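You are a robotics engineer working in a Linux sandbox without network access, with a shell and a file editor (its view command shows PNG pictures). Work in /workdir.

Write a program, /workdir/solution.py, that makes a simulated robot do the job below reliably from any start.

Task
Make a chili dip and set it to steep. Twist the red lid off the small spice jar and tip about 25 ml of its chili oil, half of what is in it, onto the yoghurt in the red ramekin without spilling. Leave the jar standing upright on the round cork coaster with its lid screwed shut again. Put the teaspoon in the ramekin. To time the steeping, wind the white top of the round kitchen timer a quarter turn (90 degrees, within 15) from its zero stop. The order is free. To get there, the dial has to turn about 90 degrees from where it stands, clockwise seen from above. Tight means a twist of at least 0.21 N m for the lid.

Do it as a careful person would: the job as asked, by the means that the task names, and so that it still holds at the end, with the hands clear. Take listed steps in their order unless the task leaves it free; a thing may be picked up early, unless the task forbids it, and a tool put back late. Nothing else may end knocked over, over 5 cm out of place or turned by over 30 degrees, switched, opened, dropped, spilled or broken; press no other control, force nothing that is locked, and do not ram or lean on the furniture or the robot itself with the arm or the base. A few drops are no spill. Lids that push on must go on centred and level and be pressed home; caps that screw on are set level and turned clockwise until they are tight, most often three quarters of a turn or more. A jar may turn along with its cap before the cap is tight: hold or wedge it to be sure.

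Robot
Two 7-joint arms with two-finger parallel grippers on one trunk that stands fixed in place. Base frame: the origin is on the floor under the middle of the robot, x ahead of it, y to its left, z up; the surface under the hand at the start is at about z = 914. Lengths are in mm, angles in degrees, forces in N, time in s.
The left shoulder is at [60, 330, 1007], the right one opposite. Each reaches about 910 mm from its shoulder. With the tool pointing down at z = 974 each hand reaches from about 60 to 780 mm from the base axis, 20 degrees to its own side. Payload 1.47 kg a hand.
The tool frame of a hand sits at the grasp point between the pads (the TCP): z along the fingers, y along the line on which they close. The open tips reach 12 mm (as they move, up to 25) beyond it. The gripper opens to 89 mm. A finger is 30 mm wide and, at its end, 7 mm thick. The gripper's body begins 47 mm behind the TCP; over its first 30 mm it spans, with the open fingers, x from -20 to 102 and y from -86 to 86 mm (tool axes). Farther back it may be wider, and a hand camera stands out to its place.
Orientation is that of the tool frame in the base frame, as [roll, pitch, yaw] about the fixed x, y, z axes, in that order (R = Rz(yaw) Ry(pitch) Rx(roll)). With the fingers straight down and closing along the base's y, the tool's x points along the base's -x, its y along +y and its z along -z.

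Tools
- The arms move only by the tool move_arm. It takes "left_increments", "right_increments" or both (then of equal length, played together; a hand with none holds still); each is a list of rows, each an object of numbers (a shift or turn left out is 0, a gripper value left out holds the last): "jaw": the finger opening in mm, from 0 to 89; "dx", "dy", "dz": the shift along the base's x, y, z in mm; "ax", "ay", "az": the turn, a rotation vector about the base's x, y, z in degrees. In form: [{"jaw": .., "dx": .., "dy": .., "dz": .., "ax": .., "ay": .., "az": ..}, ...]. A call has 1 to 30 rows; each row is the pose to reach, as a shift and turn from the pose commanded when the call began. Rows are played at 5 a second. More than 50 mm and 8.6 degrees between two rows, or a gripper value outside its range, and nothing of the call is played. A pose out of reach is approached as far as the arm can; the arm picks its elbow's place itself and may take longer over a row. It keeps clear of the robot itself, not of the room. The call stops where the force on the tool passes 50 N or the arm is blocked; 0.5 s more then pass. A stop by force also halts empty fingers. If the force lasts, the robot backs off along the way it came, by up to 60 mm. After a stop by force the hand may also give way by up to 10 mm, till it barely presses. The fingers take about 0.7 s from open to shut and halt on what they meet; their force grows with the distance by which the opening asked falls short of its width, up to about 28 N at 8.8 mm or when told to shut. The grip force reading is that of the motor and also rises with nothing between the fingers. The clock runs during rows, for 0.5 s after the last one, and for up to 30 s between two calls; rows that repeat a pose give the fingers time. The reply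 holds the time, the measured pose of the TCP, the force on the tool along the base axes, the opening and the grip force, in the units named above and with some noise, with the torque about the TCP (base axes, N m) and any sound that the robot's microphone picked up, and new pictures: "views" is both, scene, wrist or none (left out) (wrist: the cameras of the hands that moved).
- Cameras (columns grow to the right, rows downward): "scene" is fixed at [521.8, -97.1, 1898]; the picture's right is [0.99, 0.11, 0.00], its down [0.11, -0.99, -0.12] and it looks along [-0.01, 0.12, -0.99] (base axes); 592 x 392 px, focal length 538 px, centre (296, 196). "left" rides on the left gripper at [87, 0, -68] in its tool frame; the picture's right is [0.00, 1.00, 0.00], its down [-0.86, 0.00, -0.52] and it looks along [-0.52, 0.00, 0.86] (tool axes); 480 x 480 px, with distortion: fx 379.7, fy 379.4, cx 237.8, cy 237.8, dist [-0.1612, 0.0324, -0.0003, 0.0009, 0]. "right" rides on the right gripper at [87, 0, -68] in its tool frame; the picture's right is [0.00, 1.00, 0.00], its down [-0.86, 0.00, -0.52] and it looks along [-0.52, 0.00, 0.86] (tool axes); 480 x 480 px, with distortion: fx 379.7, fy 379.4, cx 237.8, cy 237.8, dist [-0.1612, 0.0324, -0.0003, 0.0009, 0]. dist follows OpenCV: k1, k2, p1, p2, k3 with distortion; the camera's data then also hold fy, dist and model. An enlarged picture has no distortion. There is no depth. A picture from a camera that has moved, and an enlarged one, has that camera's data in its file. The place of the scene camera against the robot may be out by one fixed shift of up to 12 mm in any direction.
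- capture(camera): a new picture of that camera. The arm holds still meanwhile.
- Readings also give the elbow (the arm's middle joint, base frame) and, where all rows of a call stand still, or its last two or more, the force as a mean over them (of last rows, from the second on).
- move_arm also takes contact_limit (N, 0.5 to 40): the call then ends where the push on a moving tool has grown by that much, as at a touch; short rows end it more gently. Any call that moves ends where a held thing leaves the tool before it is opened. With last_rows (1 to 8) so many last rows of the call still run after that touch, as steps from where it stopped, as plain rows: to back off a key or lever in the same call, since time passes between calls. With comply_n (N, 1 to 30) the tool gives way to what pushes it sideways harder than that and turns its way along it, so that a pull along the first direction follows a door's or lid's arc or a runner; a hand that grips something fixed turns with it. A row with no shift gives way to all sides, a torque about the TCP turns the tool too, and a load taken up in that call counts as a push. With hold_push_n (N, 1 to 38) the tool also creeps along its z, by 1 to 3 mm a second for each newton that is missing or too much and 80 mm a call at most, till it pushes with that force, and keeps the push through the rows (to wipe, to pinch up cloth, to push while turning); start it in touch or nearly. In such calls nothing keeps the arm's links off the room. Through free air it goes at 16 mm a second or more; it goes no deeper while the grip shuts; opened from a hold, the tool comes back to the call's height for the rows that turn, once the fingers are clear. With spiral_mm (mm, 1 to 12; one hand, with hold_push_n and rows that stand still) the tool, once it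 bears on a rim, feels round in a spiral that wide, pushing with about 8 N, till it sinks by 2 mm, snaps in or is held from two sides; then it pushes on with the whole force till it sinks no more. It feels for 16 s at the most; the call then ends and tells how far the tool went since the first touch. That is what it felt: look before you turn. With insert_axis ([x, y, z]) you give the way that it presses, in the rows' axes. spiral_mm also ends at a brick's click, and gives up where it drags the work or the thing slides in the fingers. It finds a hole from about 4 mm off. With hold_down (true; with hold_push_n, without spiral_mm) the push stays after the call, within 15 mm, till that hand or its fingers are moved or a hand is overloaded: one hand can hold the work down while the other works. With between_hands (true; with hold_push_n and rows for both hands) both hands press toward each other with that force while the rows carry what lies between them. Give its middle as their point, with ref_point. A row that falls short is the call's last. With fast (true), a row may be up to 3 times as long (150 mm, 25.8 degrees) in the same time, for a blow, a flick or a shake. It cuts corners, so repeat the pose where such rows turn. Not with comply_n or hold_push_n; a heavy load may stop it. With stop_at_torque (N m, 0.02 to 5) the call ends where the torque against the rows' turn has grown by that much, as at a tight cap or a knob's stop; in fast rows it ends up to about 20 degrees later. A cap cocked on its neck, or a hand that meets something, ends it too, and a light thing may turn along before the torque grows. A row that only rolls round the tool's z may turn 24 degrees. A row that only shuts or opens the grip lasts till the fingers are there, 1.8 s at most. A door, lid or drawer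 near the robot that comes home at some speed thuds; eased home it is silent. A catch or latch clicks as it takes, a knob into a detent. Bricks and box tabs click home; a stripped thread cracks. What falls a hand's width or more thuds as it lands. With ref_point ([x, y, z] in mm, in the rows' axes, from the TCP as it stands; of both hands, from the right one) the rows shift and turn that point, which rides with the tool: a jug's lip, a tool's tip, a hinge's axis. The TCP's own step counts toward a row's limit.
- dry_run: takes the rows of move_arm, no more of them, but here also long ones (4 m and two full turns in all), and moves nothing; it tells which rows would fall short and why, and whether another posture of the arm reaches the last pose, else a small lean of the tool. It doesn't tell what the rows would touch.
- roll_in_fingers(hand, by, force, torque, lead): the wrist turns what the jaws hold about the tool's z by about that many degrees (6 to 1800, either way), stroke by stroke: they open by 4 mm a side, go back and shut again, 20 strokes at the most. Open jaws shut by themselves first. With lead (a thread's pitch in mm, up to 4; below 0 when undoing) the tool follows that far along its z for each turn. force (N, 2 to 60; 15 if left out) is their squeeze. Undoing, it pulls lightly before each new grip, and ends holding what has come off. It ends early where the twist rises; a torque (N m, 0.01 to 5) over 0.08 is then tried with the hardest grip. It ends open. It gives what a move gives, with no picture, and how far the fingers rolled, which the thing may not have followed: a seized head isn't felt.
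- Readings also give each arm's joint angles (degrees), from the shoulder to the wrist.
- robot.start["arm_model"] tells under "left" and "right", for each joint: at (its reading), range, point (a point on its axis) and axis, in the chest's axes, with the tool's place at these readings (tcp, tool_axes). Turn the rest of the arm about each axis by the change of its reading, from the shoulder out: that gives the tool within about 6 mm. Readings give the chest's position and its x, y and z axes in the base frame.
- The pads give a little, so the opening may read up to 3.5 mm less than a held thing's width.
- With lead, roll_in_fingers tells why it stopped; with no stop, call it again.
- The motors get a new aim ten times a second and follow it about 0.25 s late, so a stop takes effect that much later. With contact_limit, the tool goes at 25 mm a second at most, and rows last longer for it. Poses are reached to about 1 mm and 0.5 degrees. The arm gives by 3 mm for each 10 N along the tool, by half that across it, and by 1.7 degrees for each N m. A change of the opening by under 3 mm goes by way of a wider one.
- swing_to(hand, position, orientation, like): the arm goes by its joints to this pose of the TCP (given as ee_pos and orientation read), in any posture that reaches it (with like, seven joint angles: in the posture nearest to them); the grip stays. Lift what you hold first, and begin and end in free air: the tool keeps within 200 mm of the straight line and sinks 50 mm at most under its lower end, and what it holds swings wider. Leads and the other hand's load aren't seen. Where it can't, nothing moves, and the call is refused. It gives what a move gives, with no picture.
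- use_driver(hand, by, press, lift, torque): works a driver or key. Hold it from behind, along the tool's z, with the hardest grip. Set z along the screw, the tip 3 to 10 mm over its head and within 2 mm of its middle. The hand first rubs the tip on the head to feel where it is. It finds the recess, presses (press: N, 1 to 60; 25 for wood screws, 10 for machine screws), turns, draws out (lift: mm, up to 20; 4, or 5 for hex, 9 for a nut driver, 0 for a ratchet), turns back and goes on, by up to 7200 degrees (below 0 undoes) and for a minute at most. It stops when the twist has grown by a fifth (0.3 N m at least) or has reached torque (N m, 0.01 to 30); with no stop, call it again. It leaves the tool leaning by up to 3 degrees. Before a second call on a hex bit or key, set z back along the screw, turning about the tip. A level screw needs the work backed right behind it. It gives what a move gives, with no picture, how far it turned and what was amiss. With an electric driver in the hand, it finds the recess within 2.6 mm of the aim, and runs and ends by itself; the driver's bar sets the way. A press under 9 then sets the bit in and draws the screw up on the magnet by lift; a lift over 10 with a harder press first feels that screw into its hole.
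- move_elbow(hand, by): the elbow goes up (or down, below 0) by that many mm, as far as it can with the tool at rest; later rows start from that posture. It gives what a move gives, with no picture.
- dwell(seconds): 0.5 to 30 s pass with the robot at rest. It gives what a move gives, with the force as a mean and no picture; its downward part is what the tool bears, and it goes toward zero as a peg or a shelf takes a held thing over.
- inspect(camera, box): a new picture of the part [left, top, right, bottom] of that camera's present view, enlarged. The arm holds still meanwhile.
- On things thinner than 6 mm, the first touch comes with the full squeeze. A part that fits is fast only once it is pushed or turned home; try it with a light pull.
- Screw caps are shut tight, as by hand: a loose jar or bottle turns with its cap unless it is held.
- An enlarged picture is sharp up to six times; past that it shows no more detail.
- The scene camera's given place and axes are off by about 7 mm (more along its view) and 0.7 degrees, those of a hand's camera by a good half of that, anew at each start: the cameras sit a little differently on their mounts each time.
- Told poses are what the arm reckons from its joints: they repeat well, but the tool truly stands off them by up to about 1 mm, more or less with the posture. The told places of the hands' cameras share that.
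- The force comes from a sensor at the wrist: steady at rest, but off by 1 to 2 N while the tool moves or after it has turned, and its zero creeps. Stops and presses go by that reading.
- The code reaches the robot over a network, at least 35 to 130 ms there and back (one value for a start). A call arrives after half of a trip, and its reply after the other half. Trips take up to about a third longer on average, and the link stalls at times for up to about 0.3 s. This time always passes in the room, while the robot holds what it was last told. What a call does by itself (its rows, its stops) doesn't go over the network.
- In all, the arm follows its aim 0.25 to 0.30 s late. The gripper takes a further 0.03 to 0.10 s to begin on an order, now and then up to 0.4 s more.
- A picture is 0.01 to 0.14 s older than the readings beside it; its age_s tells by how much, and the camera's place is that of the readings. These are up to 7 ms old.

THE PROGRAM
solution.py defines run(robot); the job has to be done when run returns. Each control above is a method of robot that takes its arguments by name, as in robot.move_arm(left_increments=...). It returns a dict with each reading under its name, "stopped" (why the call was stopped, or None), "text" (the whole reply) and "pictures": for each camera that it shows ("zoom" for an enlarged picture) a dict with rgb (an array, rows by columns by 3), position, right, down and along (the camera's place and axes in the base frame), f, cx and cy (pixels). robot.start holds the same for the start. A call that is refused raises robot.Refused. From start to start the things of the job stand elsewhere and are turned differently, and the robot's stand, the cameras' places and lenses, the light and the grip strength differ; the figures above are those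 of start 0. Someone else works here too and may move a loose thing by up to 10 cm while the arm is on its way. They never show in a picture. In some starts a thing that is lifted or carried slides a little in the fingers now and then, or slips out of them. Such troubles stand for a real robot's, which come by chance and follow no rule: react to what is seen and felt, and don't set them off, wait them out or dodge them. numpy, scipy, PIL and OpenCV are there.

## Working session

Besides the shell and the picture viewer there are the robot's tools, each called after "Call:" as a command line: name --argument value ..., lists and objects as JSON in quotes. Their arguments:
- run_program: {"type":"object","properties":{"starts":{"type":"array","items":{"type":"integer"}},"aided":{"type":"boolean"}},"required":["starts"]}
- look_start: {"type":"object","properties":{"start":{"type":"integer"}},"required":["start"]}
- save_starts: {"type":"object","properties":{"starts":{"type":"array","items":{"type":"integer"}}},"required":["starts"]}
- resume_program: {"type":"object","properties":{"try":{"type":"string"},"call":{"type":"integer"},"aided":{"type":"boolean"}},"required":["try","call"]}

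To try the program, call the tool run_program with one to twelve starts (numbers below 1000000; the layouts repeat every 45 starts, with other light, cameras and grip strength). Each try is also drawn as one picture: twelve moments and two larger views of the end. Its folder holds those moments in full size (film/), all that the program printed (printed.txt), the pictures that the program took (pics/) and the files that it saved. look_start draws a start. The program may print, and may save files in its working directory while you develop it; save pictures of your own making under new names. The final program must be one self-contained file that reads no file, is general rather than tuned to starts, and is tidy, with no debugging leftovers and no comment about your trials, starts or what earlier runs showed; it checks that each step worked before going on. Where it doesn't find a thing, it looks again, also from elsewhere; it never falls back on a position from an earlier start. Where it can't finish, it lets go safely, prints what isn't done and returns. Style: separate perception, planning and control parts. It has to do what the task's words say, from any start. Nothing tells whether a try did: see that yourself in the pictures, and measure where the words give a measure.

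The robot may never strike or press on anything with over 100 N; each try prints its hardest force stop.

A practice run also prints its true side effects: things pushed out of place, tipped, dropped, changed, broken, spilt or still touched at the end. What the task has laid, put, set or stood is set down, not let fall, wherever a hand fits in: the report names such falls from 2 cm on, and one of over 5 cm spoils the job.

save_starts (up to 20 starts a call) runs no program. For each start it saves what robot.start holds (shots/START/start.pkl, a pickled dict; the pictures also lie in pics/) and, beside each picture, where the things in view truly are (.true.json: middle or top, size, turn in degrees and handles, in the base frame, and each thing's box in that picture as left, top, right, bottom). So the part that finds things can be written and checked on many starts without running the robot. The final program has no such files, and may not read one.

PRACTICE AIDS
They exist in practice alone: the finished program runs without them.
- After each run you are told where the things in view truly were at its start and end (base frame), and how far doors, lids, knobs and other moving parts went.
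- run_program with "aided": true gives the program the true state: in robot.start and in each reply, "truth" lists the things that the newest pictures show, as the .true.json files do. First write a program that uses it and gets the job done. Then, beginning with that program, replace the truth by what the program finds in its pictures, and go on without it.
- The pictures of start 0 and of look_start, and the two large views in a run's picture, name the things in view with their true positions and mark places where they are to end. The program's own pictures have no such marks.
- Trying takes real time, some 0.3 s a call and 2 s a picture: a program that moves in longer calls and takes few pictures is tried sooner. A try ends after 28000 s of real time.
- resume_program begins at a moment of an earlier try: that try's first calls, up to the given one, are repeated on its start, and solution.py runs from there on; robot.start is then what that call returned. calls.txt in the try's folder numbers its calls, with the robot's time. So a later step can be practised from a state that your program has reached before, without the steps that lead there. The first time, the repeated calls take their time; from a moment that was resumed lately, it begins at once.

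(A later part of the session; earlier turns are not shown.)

```bash
cd /workdir && cat src/p0_geometry.py src/p5_control.py; cat dev/t30.py; cat dev/log.py
```

```text
"""Make a chili dip and set it to steep.

The left hand lifts the jar by its lid and the right hand takes it round the body. The
left hand unscrews the lid, the right hand pours, the left hand screws the lid on again
and stands the jar on the coaster. The spoon follows, and the timer comes last because
it runs down. Lengths are in mm, angles in degrees, forces in N.
"""
import functools
import itertools
import math
from dataclasses import dataclass

import cv2
import numpy as np
from scipy import ndimage
from scipy.optimize import least_squares
from scipy.spatial import ConvexHull
from scipy.spatial.transform import Rotation

# ======================================================================================
# Geometry
# ======================================================================================

UP = np.array([0.0, 0.0, 1.0])
FINGERS_DOWN = np.diag([-1.0, 1.0, -1.0])
SIDES = {"left": 1, "right": -1}


def turn(vector):
    """The rotation matrix of a rotation vector in degrees."""
    return cv2.Rodrigues(np.radians(np.asarray(vector, float)))[0]


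def turn_of(matrix):
    """The rotation vector, in degrees, of a rotation matrix."""
    return Rotation.from_matrix(matrix).as_rotvec(degrees=True)


def unit(vector):
    return np.asarray(vector, float) / np.linalg.norm(vector)


def heading(yaw):
    return np.array([math.cos(math.radians(yaw)), math.sin(math.radians(yaw)), 0.0])


def yaw_of(vector):
    return math.degrees(math.atan2(vector[1], vector[0]))


def wrap(angle):
    return (angle + 180.0) % 360.0 - 180.0


def angle_between(a, b):
    return math.degrees(math.acos(np.clip(unit(a) @ unit(b), -1.0, 1.0)))


def turn_between(a, b):
    """The shortest rotation vector that takes direction a to direction b."""
    axis = np.cross(a, b)
    return axis / max(np.linalg.norm(axis), 1e-12) * angle_between(a, b)


def level_distance(a, b):
    return math.hypot(a[0] - b[0], a[1] - b[1])


def at_height(point, z):
    return np.array([point[0], point[1], z], float)


def tool_axes(yaw, lean=0.0):
    """Fingers down with the camera facing yaw; lean swings the fingers toward yaw."""
    return turn([0, 0, yaw]) @ turn([0, -lean, 0]) @ FINGERS_DOWN


@dataclass
class Pose:
    p: np.ndarray
    R: np.ndarray

    def to_base(self, local):
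        return np.asarray(local) @ self.R.T + self.p

    def to_local(self, point):
        return (np.asarray(point) - self.p) @ self.R

    def shifted(self, shift):
        return Pose(self.p + shift, self.R)

    def advanced(self, distance):
        return self.shifted(self.R[:, 2] * distance)

    def rolled(self, angle):
        return Pose(self.p, self.R @ turn([0, 0, angle]))

    def swung(self, rotation):
        return Pose(self.p, turn(rotation) @ self.R)

    def carrying(self, inner):
        """The pose of something that has the inner pose in this frame."""
        return Pose(self.to_base(inner.p), self.R @ inner.R)

    def seeing(self, outer):
        """The pose, in this frame, of something that has the outer pose."""
        return Pose(self.to_local(outer.p), self.R.T @ outer.R)

    @property
    def yaw(self):
        """Where the camera faces once the fingers are swung back to straight down."""
        return yaw_of(-(turn(turn_between(self.R[:, 2], -UP)) @ self.R)[:, 0])

    @property
    def swing(self):
        """The rotation vector that swings the fingers from straight down, before the yaw."""
        return turn([0, 0, -self.yaw]) @ turn_between(-UP, self.R[:, 2])

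    def is_near(self, other, distance, angle):
        return (np.linalg.norm(self.p - other.p) <= distance
                and np.linalg.norm(turn_of(self.R @ other.R.T)) <= angle)

    @staticmethod
    def placing(local, point, axes):
        """The pose with these axes that brings a point of the tool to a place."""
        return Pose(np.asarray(point, float) - axes @ local, axes)


def blend(a, b, step, angle_step):
    """Evenly spaced poses after a, up to and with b."""
    rotation = turn_of(b.R @ a.R.T)
    count = max(1, math.ceil(max(np.linalg.norm(b.p - a.p) / step,
                                 np.linalg.norm(rotation) / angle_step)))
    return [Pose(a.p + (b.p - a.p) * k / count, turn(rotation * k / count) @ a.R)
            for k in range(1, count + 1)]



# ======================================================================================
# Control
# ======================================================================================

class Trouble(Exception):
    """A step did not go as planned."""


class Arm:
    """One arm with its hand and camera. The aim is the pose last commanded."""

    def __init__(self, rig, name):
        self.rig, self.robot, self.name = rig, rig.robot, name
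        self.aim = self.pose
        self.mount, self.tint = None, None
        self.load = None

    def reading(self, name):
        return self.rig.reply[f"{self.name}_{name}"]

    @property
    def pose(self):
        axes = Rotation.from_euler("xyz", self.reading("orientation"), degrees=True).as_matrix()
        return Pose(np.array(self.reading("ee_pos"), float), axes)

    @property
    def opening(self):
        return self.reading("gripper_width")

    @property
    def torque(self):
        return np.array(self.reading("ft_torque"), float)

    @property
    def winding(self):
        """The wrist's winding, counted on past 0 or 360 where the last joint says so."""
        winding = winding_of(self.name, self.aim)
        return winding + 360.0 * round((self.reading("joint angles")[6] + 180.0 - winding) / 360.0)

    def rows(self, poses, opening=None):
        """The poses as rows for the robot; their turns count on past half a circle."""
        rows, last = [], np.zeros(3)
        for pose in poses:
            rotation = turn_of(pose.R @ self.aim.R.T)
            if rotation @ last < -90.0 ** 2:
                rotation = rotation - 360.0 * unit(rotation)
            step, last = np.r_[pose.p - self.aim.p, rotation], rotation
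            rows.append(dict(zip(("dx", "dy", "dz", "ax", "ay", "az"), map(float, step))))
            if opening is not None:
                rows[-1]["jaw"] = float(opening)
        return {f"{self.name}_increments": rows}

    def play(self, poses, opening=None, **options):
        """Go through the poses; returns whether the robot stopped at something on the way."""
        for first in range(0, len(poses), 30):
            part = poses[first:first + 30]
            reply = self.rig.reply = self.robot.move_arm(**self.rows(part, opening), **options)
            short = "out of reach" in reply["text"]
            exact = not (reply["stopped"] or short or "hold_push_n" in options)
            self.aim = part[-1] if exact else self.pose
            self.rig.check()
            if reply["stopped"]:
                return True
            if short:
                raise Trouble(f"the {self.name} hand could not reach its pose")
        return False

    def follow(self, poses, opening=None, **options):
        if self.play(poses, opening, **options):
            raise Trouble(f"the {self.name} hand was stopped: {self.rig.reply['stopped']}")

    def move(self, goal, step=15.0, opening=None):
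        self.follow(blend(self.aim, goal, step, min(6.0, step / 2)), opening)

    def feel(self, goal, limit, step=5.0):
        """Move slowly toward the goal; returns whether the hand touched something first."""
        return self.play(blend(self.aim, goal, step, 3.0), contact_limit=limit)

    def route_to(self, goal):
        return route(self.name, self.aim, goal, self.winding, hand_points(self.opening, self.load),
                     self.load.step if self.load else 45.0, self.rig.crown)

    def travel(self, goal, opening=None):
        self.follow(self.route_to(goal), opening)

    def can_reach(self, goal):
        poses = self.route_to(goal)
        picked = poses[::-math.ceil(len(poses) / 30)][::-1]
        return "fall short" not in self.robot.dry_run(**self.rows(picked))["text"]

    def swing_round(self, goal):
        """Go straight to a pose nearby, turning the wrist the way that avoids its stop."""
        self.follow(sweep(self.name, self.aim, goal, self.winding, 30.0) or [goal])

    def take_posture(self, joints):
        """Bring an arm that has strayed far from these joint angles back, at the same pose."""
        if np.abs(np.subtract(self.reading("joint angles"), joints)).max() > 35.0:
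            self.aim = self.pose
            self.rig.reply = self.robot.swing_to(
                hand=self.name, position=self.reading("ee_pos"),
                orientation=self.reading("orientation"), like=list(joints))
            self.rig.check()

    def rise(self, height, step=8.0):
        self.move(within_reach(self.name, self.aim.shifted(height * UP)), step)

    def settle(self):
        """Come to rest in free air, and take up any gap between the aim and the true pose."""
        goal = self.aim
        self.rig.wait(0.5)
        if not self.pose.is_near(goal, 1.5, 1.0):
            self.aim = self.pose
            self.move(goal)
            self.rig.wait(0.5)

    def open(self, opening):
        self.load = None
        self.follow([self.aim] * 2, opening)

    def shut_on(self, name, width, tolerance=3.0):
        """Shut the fingers with all their force, and check that they met that width."""
        opening = self.opening
        self.follow([self.aim] * 3, 0.0)
        if abs(self.opening - width) > tolerance:
            self.open(min(89.0, opening))
            raise Trouble(f"the {self.name} hand missed the {name}")

    def hold(self, name, place, resting=None):
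        """Take note that the fingers have centred and hold the thing that has this pose."""
        pose = self.aim.seeing(place)
        self.load = Load(name, Pose(pose.p * [1, 0, 1], pose.R),
                         self.aim.R if resting is None else resting)

    def holds(self, *names):
        return bool(self.load) and self.load.name in names

    def steady_force(self):
        self.rig.wait(0.7)
        return np.array(self.reading("ft_force"), float)

    def view_of(self, picture, load):
        return View(picture, self.name, self.mount, self.tint,
                    [self.pose.to_base(part) for part in parts_in_sight(self.opening, load)])

    def picture(self):
        self.settle()
        return self.robot.capture(camera=self.name)["pictures"][self.name]

    def look(self):
        return self.view_of(self.picture(), self.load)

    def look_closely(self, point, radius):
        """An enlarged picture of what lies within that radius of a point."""
        view = self.look()
        half = radius / view.mm_per_pixel(point)
        middle = np.clip(view.project(point), half, view.size - half)
        box = [int(value) for value in np.r_[middle - half, middle + half].clip(0, view.size[0])]
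        reply = self.robot.inspect(camera=self.name, box=box)
        return self.view_of(reply["pictures"]["zoom"], self.load)

    def check_grip(self, thing):
        """Look at the load, and take note if it has slid along the pads."""
        held = refit_held(thing, self.view_of(self.picture(), None), self.pose, self.load.pose)
        if held and np.linalg.norm(held.p - self.load.pose.p) > 2.5:
            self.load.pose = held


class Rig:
    """The robot, its newest readings, its two arms, and the leaves that their routes avoid."""

    def __init__(self, robot):
        self.robot, self.reply, self.crown = robot, robot.start, NO_CROWN
        self.arms = {name: Arm(self, name) for name in SIDES}

    @property
    def free_hands(self):
        return [name for name, arm in self.arms.items() if not arm.load]

    def free_arm_near(self, point):
        return self.arms[min(self.free_hands,
                             key=lambda hand: level_distance(point, SHOULDERS[hand]))]

    def check(self):
        """Some stops change the aim of both arms. Fingers that have shut have lost their load."""
        if "now the measured" in self.reply["text"]:
            for arm in self.arms.values():
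                arm.aim = arm.pose
        for arm in self.arms.values():
            if arm.load and arm.opening < arm.load.least_opening:
                lost, arm.load = arm.load, None
                raise Trouble(f"the {lost.name} slipped out of the {arm.name} hand")

    def wait(self, seconds):
        self.reply = self.robot.dwell(seconds=seconds)
        self.check()
import numpy as np
from scipy import ndimage
rng=np.random.default_rng(0)
g=np.stack(np.meshgrid(np.arange(-15,15.1,.5),np.arange(-15,15.1,.5),indexing='ij'),-1)
ramp=lambda v,a,b:np.clip((v-a)/(b-a),0,1)
def bayes(mode,s0=2.5,pw=2,sm=2):
    def f(taps,p):
        o=(1+(g**2).sum(-1)/s0**2)**-pw
        for q,b in taps:
            e=g-q; r=np.linalg.norm(e,axis=-1)+1e-6
            o=o*(0.02+ramp(e@b/r,-0.2,1.0))*(0.02+ramp(r,0.5,2.0))
        if mode=='mean': return (g*o[...,None]).sum((0,1))/o.sum()
        o=ndimage.gaussian_filter(o,sm); return g.reshape(-1,2)[o.argmax()]
    return f
def fixed(taps,p): return p+[3,2.5,2.5,2,2,1.5][(len(taps)-1)%6]*taps[-1][1]
def sim(f,sig,n=600):
    N=[]
    for _ in range(n):
        t=rng.normal(0,sig,2); p=np.zeros(2); taps=[]; cap=rng.uniform(0.9,2.0); tilt=rng.normal(0,1,2)*rng.uniform(0,1.5)
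        for k in range(1,25):
            q=p+rng.normal(0,.45,2); e=t-q; r=np.linalg.norm(e)
            if r<cap*rng.uniform(.7,1.3): break
            half=np.arccos(min(1,0.6/r)); a=np.arctan2(e[1],e[0]); A=a+np.linspace(-half,half,21); D=np.stack([np.cos(A),np.sin(A)],-1)
            w=np.exp(2*D@(tilt+rng.normal(0,.5,2))); b=w@D; b/=np.linalg.norm(b)
            taps.append((q+rng.normal(0,.3,2),b)); p=f(taps,p)
        N.append(k)
    N=np.array(N); return f"{N.mean():.2f} >6:{(N>6).mean():.3f} >10:{(N>10).mean():.3f}"
for name,f in [('fixed',fixed),('mean',bayes('mean')),('mean3',bayes('mean',2.5,2.5)),('map',bayes('map')),('map3',bayes('map',3,1.5,3))]:
    print(name,[sim(f,s) for s in (1.5,2.5,5)])


# ---- development logging (not part of the final program)
import pickle as _pk, traceback as _tb, time as _tm
np.set_printoptions(precision=1, suppress=True, linewidth=250)
_EVERY = False; _L = open('log.txt', 'w'); _J = {}
def _log(*a): print(*a, file=_L, flush=True)
def _fmt(x):
    if isinstance(x, Pose): return f"P{x.p}y{x.yaw:.0f}s{x.swing[:2]}" if x.R[2,2] < 0.7 else f"P{x.p}y{yaw_of(x.R[:,0]):.0f}z{x.R[:,2]*57.3}"
    if isinstance(x, (Thing, Arm)): return x.name
    if isinstance(x, Option): return f"opt({x.cost:.0f} {_fmt(x.pose)} w{winding_of(x.hand,x.pose):.0f} m{reach_margin(x.hand,x.pose):.0f})"
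    if isinstance(x, list) and x and isinstance(x[0], (tuple, View)): return '.'
    if isinstance(x, (tuple, list)): return '(' + ','.join(_fmt(v) for v in x[:4]) + ')'
    if isinstance(x, (float, np.floating)): return f"{x:.2f}"
    if isinstance(x, (View, Work, Counter)) or callable(x): return '.'
    return str(x)[:80].replace('\n',' ')
class _Robot:
    def __init__(s, r): s.r, s.n, s.last, s.start, s.Refused = r, 0, r.start, r.start, r.Refused
    def __getattr__(s, name):
        f = getattr(s.r, name)
        def call(**kw):
            rep = f(**kw); s.n += 1
            if 'left_ee_pos' in rep: s.last = rep
            extra = [x[:160] for x in rep['text'].split('\n') if not x.startswith(('t:', 'left_', 'right_', 'chest', 'every row', 'left joints', 'right joints', 'taken', 'picture'))]
            if name == 'move_arm':
                h = 'left' if 'left_increments' in kw else 'right'; o = {k: v for k, v in kw.items() if 'incre' not in k}
                _log(f"   {s.n} t{rep['t']:.0f} {h[0]} n{len(kw[h+'_increments'])} {o or ''} p{rep[h+'_ee_pos']} o{rep[h+'_orientation']} F{rep[h+'_ft_force']} T{rep[h+'_ft_torque']} w{rep[h+'_gripper_width']} j7 {rep[h+'_joint angles'][6]} j{np.array(rep[h+'_joint angles'][:6]).round().astype(int)} e{np.array(rep[h+'_elbow']).round().astype(int)}", *extra)
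            elif name == 'swing_to':
                h = kw['hand']; _log(f"   {s.n} t{rep['t']:.0f} SWING_TO {h} p{rep[h+'_ee_pos']} j{rep[h+'_joint angles']}", *extra)
            elif name == 'dry_run':
                if extra: _log(f"   {s.n} dry", *extra)
            elif name == 'dwell':
                if kw['seconds'] > 0.5: _log(f"   {s.n} dwell LF{rep['left_ft_force']} LT{rep['left_ft_torque']} RF{rep['right_ft_force']} RT{rep['right_ft_torque']}", *extra)
            else:
                _log(f"   {s.n} {name} {kw['camera']} t{s.last['t']:.0f}")
                _J.setdefault('shots', {})[s.n] = dict(name=name, camera=kw['camera'], truth=rep.get('truth') or [], last={k: v for k, v in s.last.items() if k not in ('pictures', 'text', 'truth')}, loads={a.name: a.load and (a.load.name, a.load.pose.p, a.load.pose.R) for a in _J['rig'].arms.values()})
            if name not in ('dry_run', 'swing_to'):
                j = _J.get('rig'); T = rep.get('truth') or []
                if name in ('move_arm', 'dwell'):
                    T = []
                    if name == 'move_arm' and rep.get('truth') is not None or name == 'move_arm' and 'truth' in s.start:
                        P = Pose(np.array(rep[h + '_ee_pos']), Rotation.from_euler('xyz', rep[h + '_orientation'], degrees=True).as_matrix())
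                        d = j.crown.depth(P.to_base(hand_points(rep[h + '_gripper_width'])))
                        if d > 0:
                            _log(f"      in leaves {d:.0f}"); T = s.r.capture(camera='scene').get('truth') or []; s.n += 1; _J.setdefault('shots', {})[s.n] = None
                for t in T:
                    c = np.array(t['centre']); old = _J.setdefault('at', {}).get(t['name']); held = False
                    for arm in j.arms.values():
                        P = Pose(np.array(s.last[arm.name + '_ee_pos']), Rotation.from_euler('xyz', s.last[arm.name + '_orientation'], degrees=True).as_matrix())
                        loc = P.to_local(c)
                        if arm.load and t['name'].split()[-1] == arm.load.name.split()[-1]:
                            exp = arm.load.pose.to_base([0, 0, {'spice jar': 50, 'lid': 94, 'teaspoon': 7, 'kitchen timer': 17}[t['name']]]); et = angle_between(P.carrying(arm.load.pose).R[:, 2], UP)
                            _log(f"      {'SLID' if np.linalg.norm(loc - exp) > 2.5 or abs(t.get('tilt') - et) > 2 else 'held'} {t['name']} in {arm.name} off {loc - exp} tilt {t.get('tilt')} expected {et:.0f}"); held = True
                        elif arm.load and t['name'] == 'lid' and arm.load.name == 'jar': held = True
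                    if old is not None and not held and np.linalg.norm(old - c) > 2.5 and 'grass' not in t['name'] and t['name'] != 'dial': _log(f"      MOVED {t['name']} {old} -> {c} tilt {t.get('tilt')}")
                    if t['name'] == 'dial' and t.get('now'): _log(f"      dial {t['now']}")
                    if t['name'] == 'kitchen timer' and abs(wrap(t['yaw'] - _J.setdefault('tyaw', t['yaw']))) > 1: _log("      timer yaw", wrap(t['yaw'] - _J['tyaw']))
                    if 'grass' in t['name'] and abs(t.get('now', 0) - _J.setdefault('lv', {}).get(str(t.get('axis')), 0)) > 4: _log(f"      leaves {t['now']}"); _J['lv'][str(t.get('axis'))] = t.get('now', 0)
                    if 'vase' in t['name'] and t.get('tilt'): _log('      VASE tilt', t['tilt'])
                    _J['at'][t['name']] = c
            return rep
        return call
def _wrap(owner, name, loud=False):
    f = getattr(owner, name) if owner else globals()[name]
    static = owner and isinstance(owner.__dict__[name], staticmethod)
    def g(*a, **k):
        head = f"{name}({', '.join(_fmt(x) for x in a if _fmt(x) != '.')})"
        if loud: _log('>', head)
        try: r = f(*a, **k)
        except Exception as e:
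            if e is not _J.get('err'): _log('!', name, repr(e))
            _J['err'] = e; raise
        if r is not None or not loud: _log('<', name if loud or name in _QUIET else head, '=', _fmt(r))
        return r
    if owner: setattr(owner, name, staticmethod(g) if static else g)
    else: globals()[name] = g
_QUIET = ('choose', 'twist', 'read_level', 'lid_offset')
for _c in (Work, JarWork, SpoonWork, TimerWork):
    for _n, _f in list(_c.__dict__.items()):
        if not _n.startswith('_') and (callable(_f) or isinstance(_f, staticmethod)): _wrap(_c, _n, _n not in _QUIET)
for _n in ('note', 'note_near', 'clear_look'): _wrap(Counter, _n)
for _n in ('look_round', 'tour'): _wrap(Counter, _n, True)
for _n in ('is_hollow', 'handle_over_rim', 'index_mark', 'dial_reading', 'calibrate_mounts', 'open_spot'): _wrap(None, _n)
_rh = refit_held
def refit_held(thing, view, tool, held):
    r = _rh(thing, view, tool, held); _log('< refit_held', thing.name, held.p, '->', r and r.p); return r
_ri = Rig.__init__
def _ri2(s, r): _ri(s, r); _J['rig'] = s
Rig.__init__ = _ri2
_ci = Counter.__init__
def _ci2(s, r): _ci(s, r); _J['counter'] = s
Counter.__init__ = _ci2
_run = run
def run(robot):
    r = _Robot(robot); t0 = _tm.process_time()
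    try: _run(r)
    except Exception:
        _log(_tb.format_exc()); print('CRASH', _tb.format_exc().split(chr(10))[-2][:150])
    _pk.dump(dict(shots=_J.get('shots'), optics={a.name: (a.mount, a.tint) for a in _J['rig'].arms.values()}, clutter=_J['counter'].clutter, crown=(_J['rig'].crown.planes, _J['rig'].crown.middle)), open('dev.pkl', 'wb'))
    print('sim time', r.last['t'], 'calls', r.n, 'cpu', round(_tm.process_time() - t0))
```

```bash
cd /workdir && cat src/p4_plan.py
```

```text
# ======================================================================================
# Planning: reach, clearance and routes
# ======================================================================================

SHOULDERS = {name: np.array([60.0, 330.0 * side, 1007.0]) for name, side in SIDES.items()}
CAMERA_PITCH = 31.0
CAMERA = Pose(np.array([87.0, 0.0, -68.0]), turn([0, -CAMERA_PITCH, 0]) @ turn([0, 0, 90]))
SAFE_LEVEL = COUNTER_Z + 130.0
WINDINGS = range(35, 330, 15)


@dataclass
class Load:
    """Something in a hand: its pose in the tool frame, and tool axes with which it would
    rest on the counter. The lid's frame is that of a jar on which it sits."""
    name: str
    pose: Pose
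    resting: np.ndarray

    @property
    def least_opening(self):
        return 1.2 if self.name == "teaspoon" else 30.0

    @property
    def points(self):
        if self.name == "teaspoon":
            return self.pose.to_base(along_spoon(SPOON_PROFILE[:, 0], (-1, 1)))
        shapes = {"lid": (LID_RADIUS, LID_FOOT, JAR_TOP), "timer": (TIMER_RADIUS, 0.0, TIMER_TOP)}
        radius, *heights = shapes.get(self.name, (JAR_RADIUS, 0.0, JAR_TOP))
        return self.pose.to_base(around([radius], heights, range(0, 360, 20)))

    @property
    def step(self):
        """The way it is carried in one row."""
        return 18.0 if self.name == "open jar" else 30.0


def fingertip(opening):
    """How far the fingertips reach beyond the TCP."""
    return math.sqrt(55.0 ** 2 - (opening / 2 - 9.0) ** 2) - 30.0


def finger_points(opening, side):
    """The corners of one finger, in the tool frame."""
    corners = np.vstack([lattice((-15, 15), (0, 8), [fingertip(opening)]),
                         lattice((-15, 15), (0, 28), [fingertip(opening) - 40]),
                         lattice((-15, 15), (0, 42), [-47])])
    return (corners + [0, opening / 2, 0]) * [1, side, 1]


def parts_in_sight(opening, load=None):
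    """The corners of each finger and of what they hold, in the tool frame."""
    return [finger_points(opening, -1), finger_points(opening, 1)] + ([load.points] if load else [])


def hand_points(opening, load=None):
    """Points on the outside of the hand, its camera and its load, in the tool frame."""
    return np.vstack(parts_in_sight(opening, load) + [lattice((60, 102), (-40, 0, 40), [-47]),
                                                      lattice([120], (-40, 0, 40), (-57, -99)),
                                                      lattice((-60, 40), (-45, 45), (-110, -200))])


def reach_margin(hand, pose):
    """By how much the arm could stretch farther toward this pose."""
    wrist = pose.to_base([0, 0, -247.0]) - SHOULDERS[hand]
    along = wrist @ pose.R[:, 2]
    return 637.0 - math.hypot(along, np.linalg.norm(wrist - along * pose.R[:, 2]) - 76.0)


def outward_yaw(hand, point):
    return yaw_of(point - SHOULDERS[hand])


def within_reach(hand, pose, margin=8.0):
    """The pose with the fingers swung away from the shoulder as far as the reach needs."""
    axis = np.cross(-UP, heading(outward_yaw(hand, pose.p)))
    for angle in np.arange(0.0, 50.0, 0.5):
        if reach_margin(hand, pose.swung(axis * angle)) >= margin:
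            return pose.swung(axis * angle)
    return pose


def winding_of(hand, pose):
    """How far the wrist is wound for this pose; it cannot pass through 0 or 360."""
    return SIDES[hand] * (pose.yaw - outward_yaw(hand, pose.p)) % 360.0


def yaw_for(hand, point, winding):
    return outward_yaw(hand, point) + SIDES[hand] * winding


@dataclass
class Obstacles:
    """Columns (x, y, radius, top) that stand on the counter, and a plant's crown."""
    columns: np.ndarray
    crown: Crown

    def clearance(self, points):
        """The least distance from the points to the columns; below zero inside them."""
        x, y, radius, top = self.columns.T
        beside = np.hypot(points[:, :1] - x, points[:, 1:2] - y) - radius
        above = points[:, 2:] - top
        outside = np.hypot(np.maximum(beside, 0), np.maximum(above, 0))
        return np.where(outside > 0, outside, np.maximum(beside, above)).min(initial=math.inf)


def pose_cost(hand, pose, points, obstacles, lift=0.0):
    """How awkward a pose is: near the wrist's stop, close to other things or among leaves
    with these points of the tool, or short of reach there or that much higher."""
    winding, placed = winding_of(hand, pose), pose.to_base(points)
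    room = obstacles.clearance(placed)
    return (10.0 * max(0.0, 5.0 - reach_margin(hand, pose))
            + 5.0 * max(0.0, 10.0 - reach_margin(hand, pose.shifted(lift * UP)))
            + 5.0 * max(0.0, 28.0 - min(winding, 360.0 - winding))
            + 0.3 * max(0.0, 45.0 - room) + 3.0 * max(0.0, 12.0 - room)
            + obstacles.crown.depth(placed))


def eased(count):
    """Shares of a way, for a move that starts and ends slowly."""
    steps = np.minimum(np.arange(1, count + 1), np.arange(count, 0, -1)).clip(max=3)
    return np.cumsum(steps) / steps.sum()


def sweep(hand, start, goal, start_winding, step):
    """Poses from start to goal that turn the wrist the way that avoids its stop."""
    yaw, swing, last_swing = start.yaw, start.swing, goal.swing
    yaw_change = (SIDES[hand] * (winding_of(hand, goal) - start_winding)
                  + wrap(outward_yaw(hand, goal.p) - outward_yaw(hand, start.p)))
    length = max(np.linalg.norm(goal.p - start.p) / step,
                 (np.linalg.norm(last_swing - swing) + abs(yaw_change)) / min(7.0, step / 4))
    return [Pose(start.p + (goal.p - start.p) * share,
                 turn([0, 0, yaw + yaw_change * share])
                 @ turn(swing + (last_swing - swing) * share) @ FINGERS_DOWN)
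            for share in eased(math.ceil(length) + min(2, math.ceil(length)))]


def bowed(poses, points, crown):
    """The poses, bent away from a plant as far as it keeps these points out of its leaves."""
    if len(poses) < 3:
        return poses
    placed = np.array([pose.to_base(points) for pose in poses])
    away = unit(at_height(placed.mean((0, 1)) - crown.middle, 0.0))
    bend = np.outer(np.sin(np.linspace(0.0, math.pi, len(poses) + 1)[1:]), away)
    size = min(range(0, 200, 20),
               key=lambda size: crown.depth(placed + size * bend[:, None]).mean() + 0.01 * size)
    return [pose.shifted(size * shift) for pose, shift in zip(poses, bend)]


def route(hand, start, goal, start_winding, points, step, crown):
    """Up, across and down, so that these points of the tool pass over everything."""
    if start.is_near(goal, 15.0, 8.0):
        return blend(start, goal, 8.0, 4.0)
    level = SAFE_LEVEL - min((points @ pose.R[2]).min() for pose in (start, goal))
    top = Pose(at_height(start.p, max(start.p[2], level)), start.R)
    over = Pose(at_height(goal.p, max(goal.p[2], level)), goal.R)
    across = bowed(sweep(hand, top, over, start_winding, step), points, crown)
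    poses = [start]
    for corner in blend(start, top, step / 2, 6.0) + across + blend(over, goal, step / 2, 6.0):
        poses += blend(poses[-1], within_reach(hand, corner), min(48.0, 1.5 * step), 8.0)
    return poses[1:]


def spiral(start, angle, lead=0.0, step=12.0, axis_point=None):
    """Poses that roll the tool clockwise, seen from behind it, and follow a thread. The
    axis passes through the TCP unless another point is given."""
    point = start.p if axis_point is None else axis_point
    shares = np.linspace(0.0, angle, math.ceil(abs(angle) / step) + 1)[1:]
    return [Pose.placing(start.to_local(point), point, start.rolled(share).R)
            .advanced(lead * share / 360.0) for share in shares]


# ======================================================================================
# Planning: where to look from
# ======================================================================================

def looking_at(target, distance, axes, above_axis):
    """The pose from which the camera sees the target that many degrees above its axis."""
    sight = turn([0, above_axis, 0]) @ CAMERA.R[:, 2]
    return Pose.placing(CAMERA.p + distance * sight, target, axes)


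def above(*heights):
    """Looks at a thing from these heights over the pose that the hand is to take at it."""
    return [lambda place, pose, height=height: pose.shifted(height * UP) for height in heights]


def behind(*distances):
    """Looks at a thing from these distances back along the fingers."""
    return [lambda place, pose, back=back: pose.advanced(-back) for back in distances]


def share_in_sight(pose, targets, parts):
    """The share of the targets that are in the picture and not behind parts of the hand."""
    def flat(points):
        local = CAMERA.to_local(points)
        return (local[:, :2] / np.maximum(local[:, 2:], 1.0)).astype(np.float32)

    spots = flat(pose.to_local(targets))
    seen = np.abs(spots).max(1) < 0.62
    for corners in parts:
        hull = cv2.convexHull(flat(corners))
        seen &= [cv2.pointPolygonTest(hull, spot.tolist(), True) < -0.04 for spot in spots]
    return seen.mean()


def clear_look(hand, middle, radius, axes, opening, load, obstacles):
    """The pose with about these axes from which the camera best sees a disc."""
    targets = middle + around((radius / 2, radius), [0], range(0, 360, 30))
    parts, points = parts_in_sight(opening, load), hand_points(opening, load)

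    def cost(pose):
        height = pose.to_base(points)[:, 2].min() - COUNTER_Z
        return (200.0 * (1.0 - share_in_sight(pose, targets, parts))
                + pose_cost(hand, pose, points, obstacles) + 5.0 * max(0.0, 75.0 - height)
                + 0.1 * np.linalg.norm(pose.p - middle))

    return min((within_reach(hand, looking_at(middle + aside * axes[:, 1], distance, axes, angle))
                for distance in (190, 230, 270, 320) for angle in (-15, 0, 15)
                for aside in (0, -50, 50, -90, 90)), key=cost)


def dial_looks(hand, timer, crown):
    """Poses from which to see the timer's sides, all round as far as leaves allow."""
    middle = timer.p + DIAL_FOOT * UP
    poses = [within_reach(hand, looking_at(middle, 200.0, tool_axes(yaw, 8.0), 3.0))
             for yaw in yaw_for(hand, middle, np.array([45, 135, 225, 315, 90, 180, 270]))]
    return [pose for pose in poses if crown.depth(pose.to_base(hand_points(89.0))) < 10.0]


# ======================================================================================
# Planning: grips and poses of the job
# ======================================================================================

LID_HAND, JAR_HAND = "left", "right"
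PAD_TIPS = np.array([0.0, 0.0, 15.0])
JAR_IN_FINGERS = Pose(np.array([45.0, 0.0, 3.0]), turn([0, -90, 0]))
STATION = Pose(np.array([500.0, 40.0, 1105.0]), tool_axes(-8.0, 90.0))
HANDOVER_YAW = 82.0
LOOKING_TILT = 55.0
SPOON_TIP, SPOON_SLOPE = np.array([69.0, 0.0, 10.0]), 42.0
# Grips on the spoon as (place along it, yaw against it, lean). The handy ones pinch the handle
# where it arches off the counter; the others only serve to get it out of a tight corner.
HANDY_GRIPS = [(-20, 0, 0), (-20, 180, 0), (-28, 0, 0), (-28, 180, 0)]
CORNER_GRIPS = [(46, 0, 0), (46, 180, 0), (46, 0, -30), (-52, 0, 0), (-52, 180, 0), (-30, 180, -30)]
DIAL_MIDDLE, SLIDING_LIFT, SLIDING_OPENING = 46.0, 6.0, 76.0
SHARED_AREA = ((380.0, 620.0), (-200.0, 200.0))
SLIDING_AREA = ((360.0, 640.0), (-400.0, 400.0))


@dataclass
class Option:
    """One way to do something: its cost, the hand, its pose, and the opening on the way in."""
    cost: float
    hand: str
    pose: Pose
    opening: float = 89.0


def cheapest(options):
    return min(options, key=lambda option: option.cost)


def lid_grip(foot, yaw, lean=0.0):
    """The grip on the lid of a jar with that foot; the fingertips stay clear of the counter."""
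    pose = Pose.placing(PAD_TIPS, foot + LID_MIDDLE * UP, tool_axes(yaw, lean))
    lowest = pose.to_base(finger_points(2 * LID_RADIUS, 1))[:, 2].min()
    return pose.shifted(max(0.0, COUNTER_Z + 1.5 - lowest) * UP)


def lid_options(foot, obstacles):
    """Ways to take a lid from above; leaning between the pads adds reach."""
    options = []
    for winding, lean in itertools.product(WINDINGS, range(0, -48, -8)):
        pose = lid_grip(foot, yaw_for(LID_HAND, foot, winding), lean)
        cost = (pose_cost(LID_HAND, pose, hand_points(75.0), obstacles, 25.0) + 0.5 * abs(lean)
                + 0.02 * abs(winding - 100))
        options.append(Option(cost, LID_HAND, pose, 75.0))
    return options


def lid_swing(foot, yaw):
    """Grips on a lid, through a quarter turn of the hand about its closing line."""
    return [lid_grip(foot, yaw, lean) for lean in np.linspace(-60.0, 30.0, 16)]


def swing_options(foot, obstacles):
    """Grips on a lid from which the hand can make that quarter turn."""
    options = []
    for winding in WINDINGS:
        swing = lid_swing(foot, yaw_for(LID_HAND, foot, winding))
        cost = max(pose_cost(LID_HAND, pose, hand_points(55.0), obstacles, 30.0)
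                   + 0.1 * abs(reach_margin(LID_HAND, pose) - 170.0) for pose in swing[::5])
        options.append(Option(cost, LID_HAND, swing[0], 55.0))
    return options


def crosswise_option(hand, tips, axes, width, opening, obstacles):
    """A grip from above with about these axes, and the fingertips at that point."""
    reachable = within_reach(hand, Pose.placing([0.0, 0.0, fingertip(width) + 10.0], tips, axes))
    pose = Pose.placing([0.0, 0.0, fingertip(width)], tips, reachable.R)
    cost = (pose_cost(hand, pose, hand_points(opening), obstacles)
            + 4.0 * angle_between(pose.R[:, 2], axes[:, 2]))
    return Option(cost, hand, pose, opening)


def lying_jar_options(jar, obstacles, hands=(JAR_HAND,), flips=(0.0,)):
    """Grips round a lying jar's body; the first serves for opening and pouring too."""
    tips = jar.to_base([JAR_IN_FINGERS.p[0] + 3.0, 0.0, 3.0])
    return [crosswise_option(hand, tips, tool_axes(yaw_of(jar.R[:, 0]) + flip), 2 * JAR_RADIUS,
                             70.0, obstacles) for hand in hands for flip in flips]


def spoon_width(place):
    return 29.0 if place > 25.0 else 8.0


def spoon_options(spoon, obstacles, hands, cornered):
    """Grips on the spoon; the handy ones come first unless the hand has felt it cornered."""
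    options = []
    for hand, (place, yaw, lean) in itertools.product(hands, HANDY_GRIPS + CORNER_GRIPS):
        tips = spoon.to_base([place, 0.0, 15.0 * math.sin(math.radians(abs(lean)))])
        option = crosswise_option(hand, tips, tool_axes(yaw_of(spoon.R[:, 0]) + yaw, lean),
                                  spoon_width(place), spoon_width(place) + 17.0, obstacles)
        if (place, yaw, lean) in CORNER_GRIPS:
            option.cost += -100.0 if cornered else 25.0
        options.append(option)
    return options


def is_handy(spoon):
    """Whether a spoon with this pose in the fingers can be sloped into the ramekin."""
    return abs(spoon.R[2, 0]) < 0.35 and spoon.to_local(np.zeros(3))[0] < 0.0


def free_spot(obstacles):
    """A place within reach of both hands, and far from everything."""
    spots = level_grid(SHARED_AREA, COUNTER_Z, 20.0).reshape(-1, 3)
    return max(spots, key=lambda spot: (min(obstacles.clearance(spot[None]), 140.0)
                                        - 0.2 * level_distance(spot, spots.mean(0))))


def resting_options(hand, load, spot, obstacles):
    """Poses that set the load down with its middle over the spot, turned any way."""
    options = []
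    for yaw in range(0, 360, 15):
        axes = turn([0, 0, yaw]) @ load.resting
        points = load.points @ axes.T
        pose = Pose(spot - at_height(points.mean(0), points[:, 2].min()), axes)
        cost = pose_cost(hand, pose, hand_points(75.0), obstacles, 25.0)
        options.append(Option(cost + 0.02 * abs(winding_of(hand, pose) - 100), hand, pose))
    return options


def pour_pose(ramekin, yaw, tilt, jar):
    """The jar tipped toward yaw, with its lip just over the ramekin's middle and its body
    clear of the rim; jar is its pose in the fingers."""
    lip = jar.to_base([NECK_RADIUS, 0.0, JAR_LIP])
    height = RAMEKIN_TOP + 15.0 + 35.0 / math.tan(math.radians(min(tilt, 86.0)))
    return Pose.placing(lip, ramekin.p + height * UP - 7.0 * heading(yaw),
                        tool_axes(yaw, 90.0 - tilt + math.degrees(math.asin(jar.R[2, 2]))))


def level_watch_pose(ramekin, yaw):
    """From here the jar hand's camera sees past the jar onto the ramekin's far wall."""
    return looking_at(ramekin.p + 30 * UP, 170.0, tool_axes(yaw, 90.0 - LOOKING_TILT), 22.0)


def pour_options(ramekin, jar, obstacles):
    """The poses for watching the level from which the jar can be tipped."""
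    options, points = [], hand_points(2 * JAR_RADIUS, jar)
    for winding in range(30, 200, 10):
        yaw = yaw_for(JAR_HAND, ramekin.p, winding)
        poses = [level_watch_pose(ramekin, yaw)]
        poses += [pour_pose(ramekin, yaw, tilt, jar.pose) for tilt in (68.0, 86.0)]
        cost = max(pose_cost(JAR_HAND, pose, points, obstacles) for pose in poses)
        options.append(Option(cost + 0.1 * abs(winding - 45), JAR_HAND, poses[0]))
    return options


def spoon_rest_options(hand, winding, ramekin, spoon, obstacles):
    """Poses that slope the held spoon into the ramekin, its tip near the far wall."""
    options, points = [], hand_points(30.0, spoon)
    for yaw in range(0, 360, 15):
        axes = turn([0, 0, yaw]) @ turn([0, SPOON_SLOPE, 0]) @ spoon.pose.R.T
        tip = ramekin.p + (RAMEKIN_INSIDE - 10.0) * heading(yaw) + 7.0 * UP
        pose = Pose.placing(spoon.pose.to_base(SPOON_TIP), tip, axes)
        cost = (pose_cost(hand, pose, points, obstacles, 70.0)
                + 0.03 * abs(winding_of(hand, pose) - winding)
                + 0.05 * max(0.0, 120.0 - reach_margin(hand, pose.shifted(70 * UP))))
        options.append(Option(cost, hand, pose))
    return options


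def dial_grip(foot, yaw, lean=0.0):
    return Pose.placing(PAD_TIPS, foot + DIAL_MIDDLE * UP, tool_axes(yaw, lean))


def leaves_round(foot, radius, crown):
    """How deep a hand that swings round that place at that radius gets among the leaves."""
    return crown.depth(foot + around([radius], (110, 200), range(0, 360, 20)))


def open_spot(timer, obstacles):
    """A place away from the leaves to which the timer can be slid in a straight line."""
    def cost(spot):
        room = obstacles.clearance(np.linspace(timer.p, spot, 9)[2:])
        return (3.0 * max(0.0, 65.0 - room) + 0.3 * max(0.0, 120.0 - obstacles.clearance(spot[None]))
                + leaves_round(spot, 120.0, obstacles.crown)
                + 0.2 * leaves_round(spot, 170.0, obstacles.crown)
                + 0.05 * level_distance(spot, timer.p))

    return min(level_grid(SLIDING_AREA, COUNTER_Z, 20.0).reshape(-1, 3), key=cost)


def sliding_options(timer, spot, obstacles, hands):
    """Grips on the dial that can come, slide the timer to the spot and leave, all with the
    same tool axes."""
    options, points = [], hand_points(SLIDING_OPENING)
    for hand, winding, lean in itertools.product(hands, WINDINGS, (0.0, 15.0, 30.0)):
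        way = [dial_grip(foot, yaw_for(hand, timer.p, winding), lean)
               for foot in np.linspace(timer.p, spot, 4)]
        cost = max(pose_cost(hand, pose, points, obstacles)
                   for pose in way + [way[0].advanced(-110.0), way[-1].advanced(-110.0)])
        options.append(Option(cost + 0.1 * lean, hand, way[0], SLIDING_OPENING))
    return options


def dial_options(timer, obstacles, hands, angle):
    """Grips on the dial from which the wrist can turn it clockwise by that angle."""
    options, points = [], hand_points(89.0)
    for hand, winding in itertools.product(hands, WINDINGS):
        if not 25 <= winding - SIDES[hand] * angle <= 335:
            continue
        pose = dial_grip(timer.p, yaw_for(hand, timer.p, winding))
        cost = max(pose_cost(hand, pose.rolled(angle * share), points, obstacles)
                   for share in (0.0, 0.25, 0.5, 0.75, 1.0))
        cost += 0.02 * abs(winding - SIDES[hand] * angle / 2 - 80)
        options.append(Option(cost + 0.02 * level_distance(timer.p, SHOULDERS[hand]), hand, pose))
    return options
```

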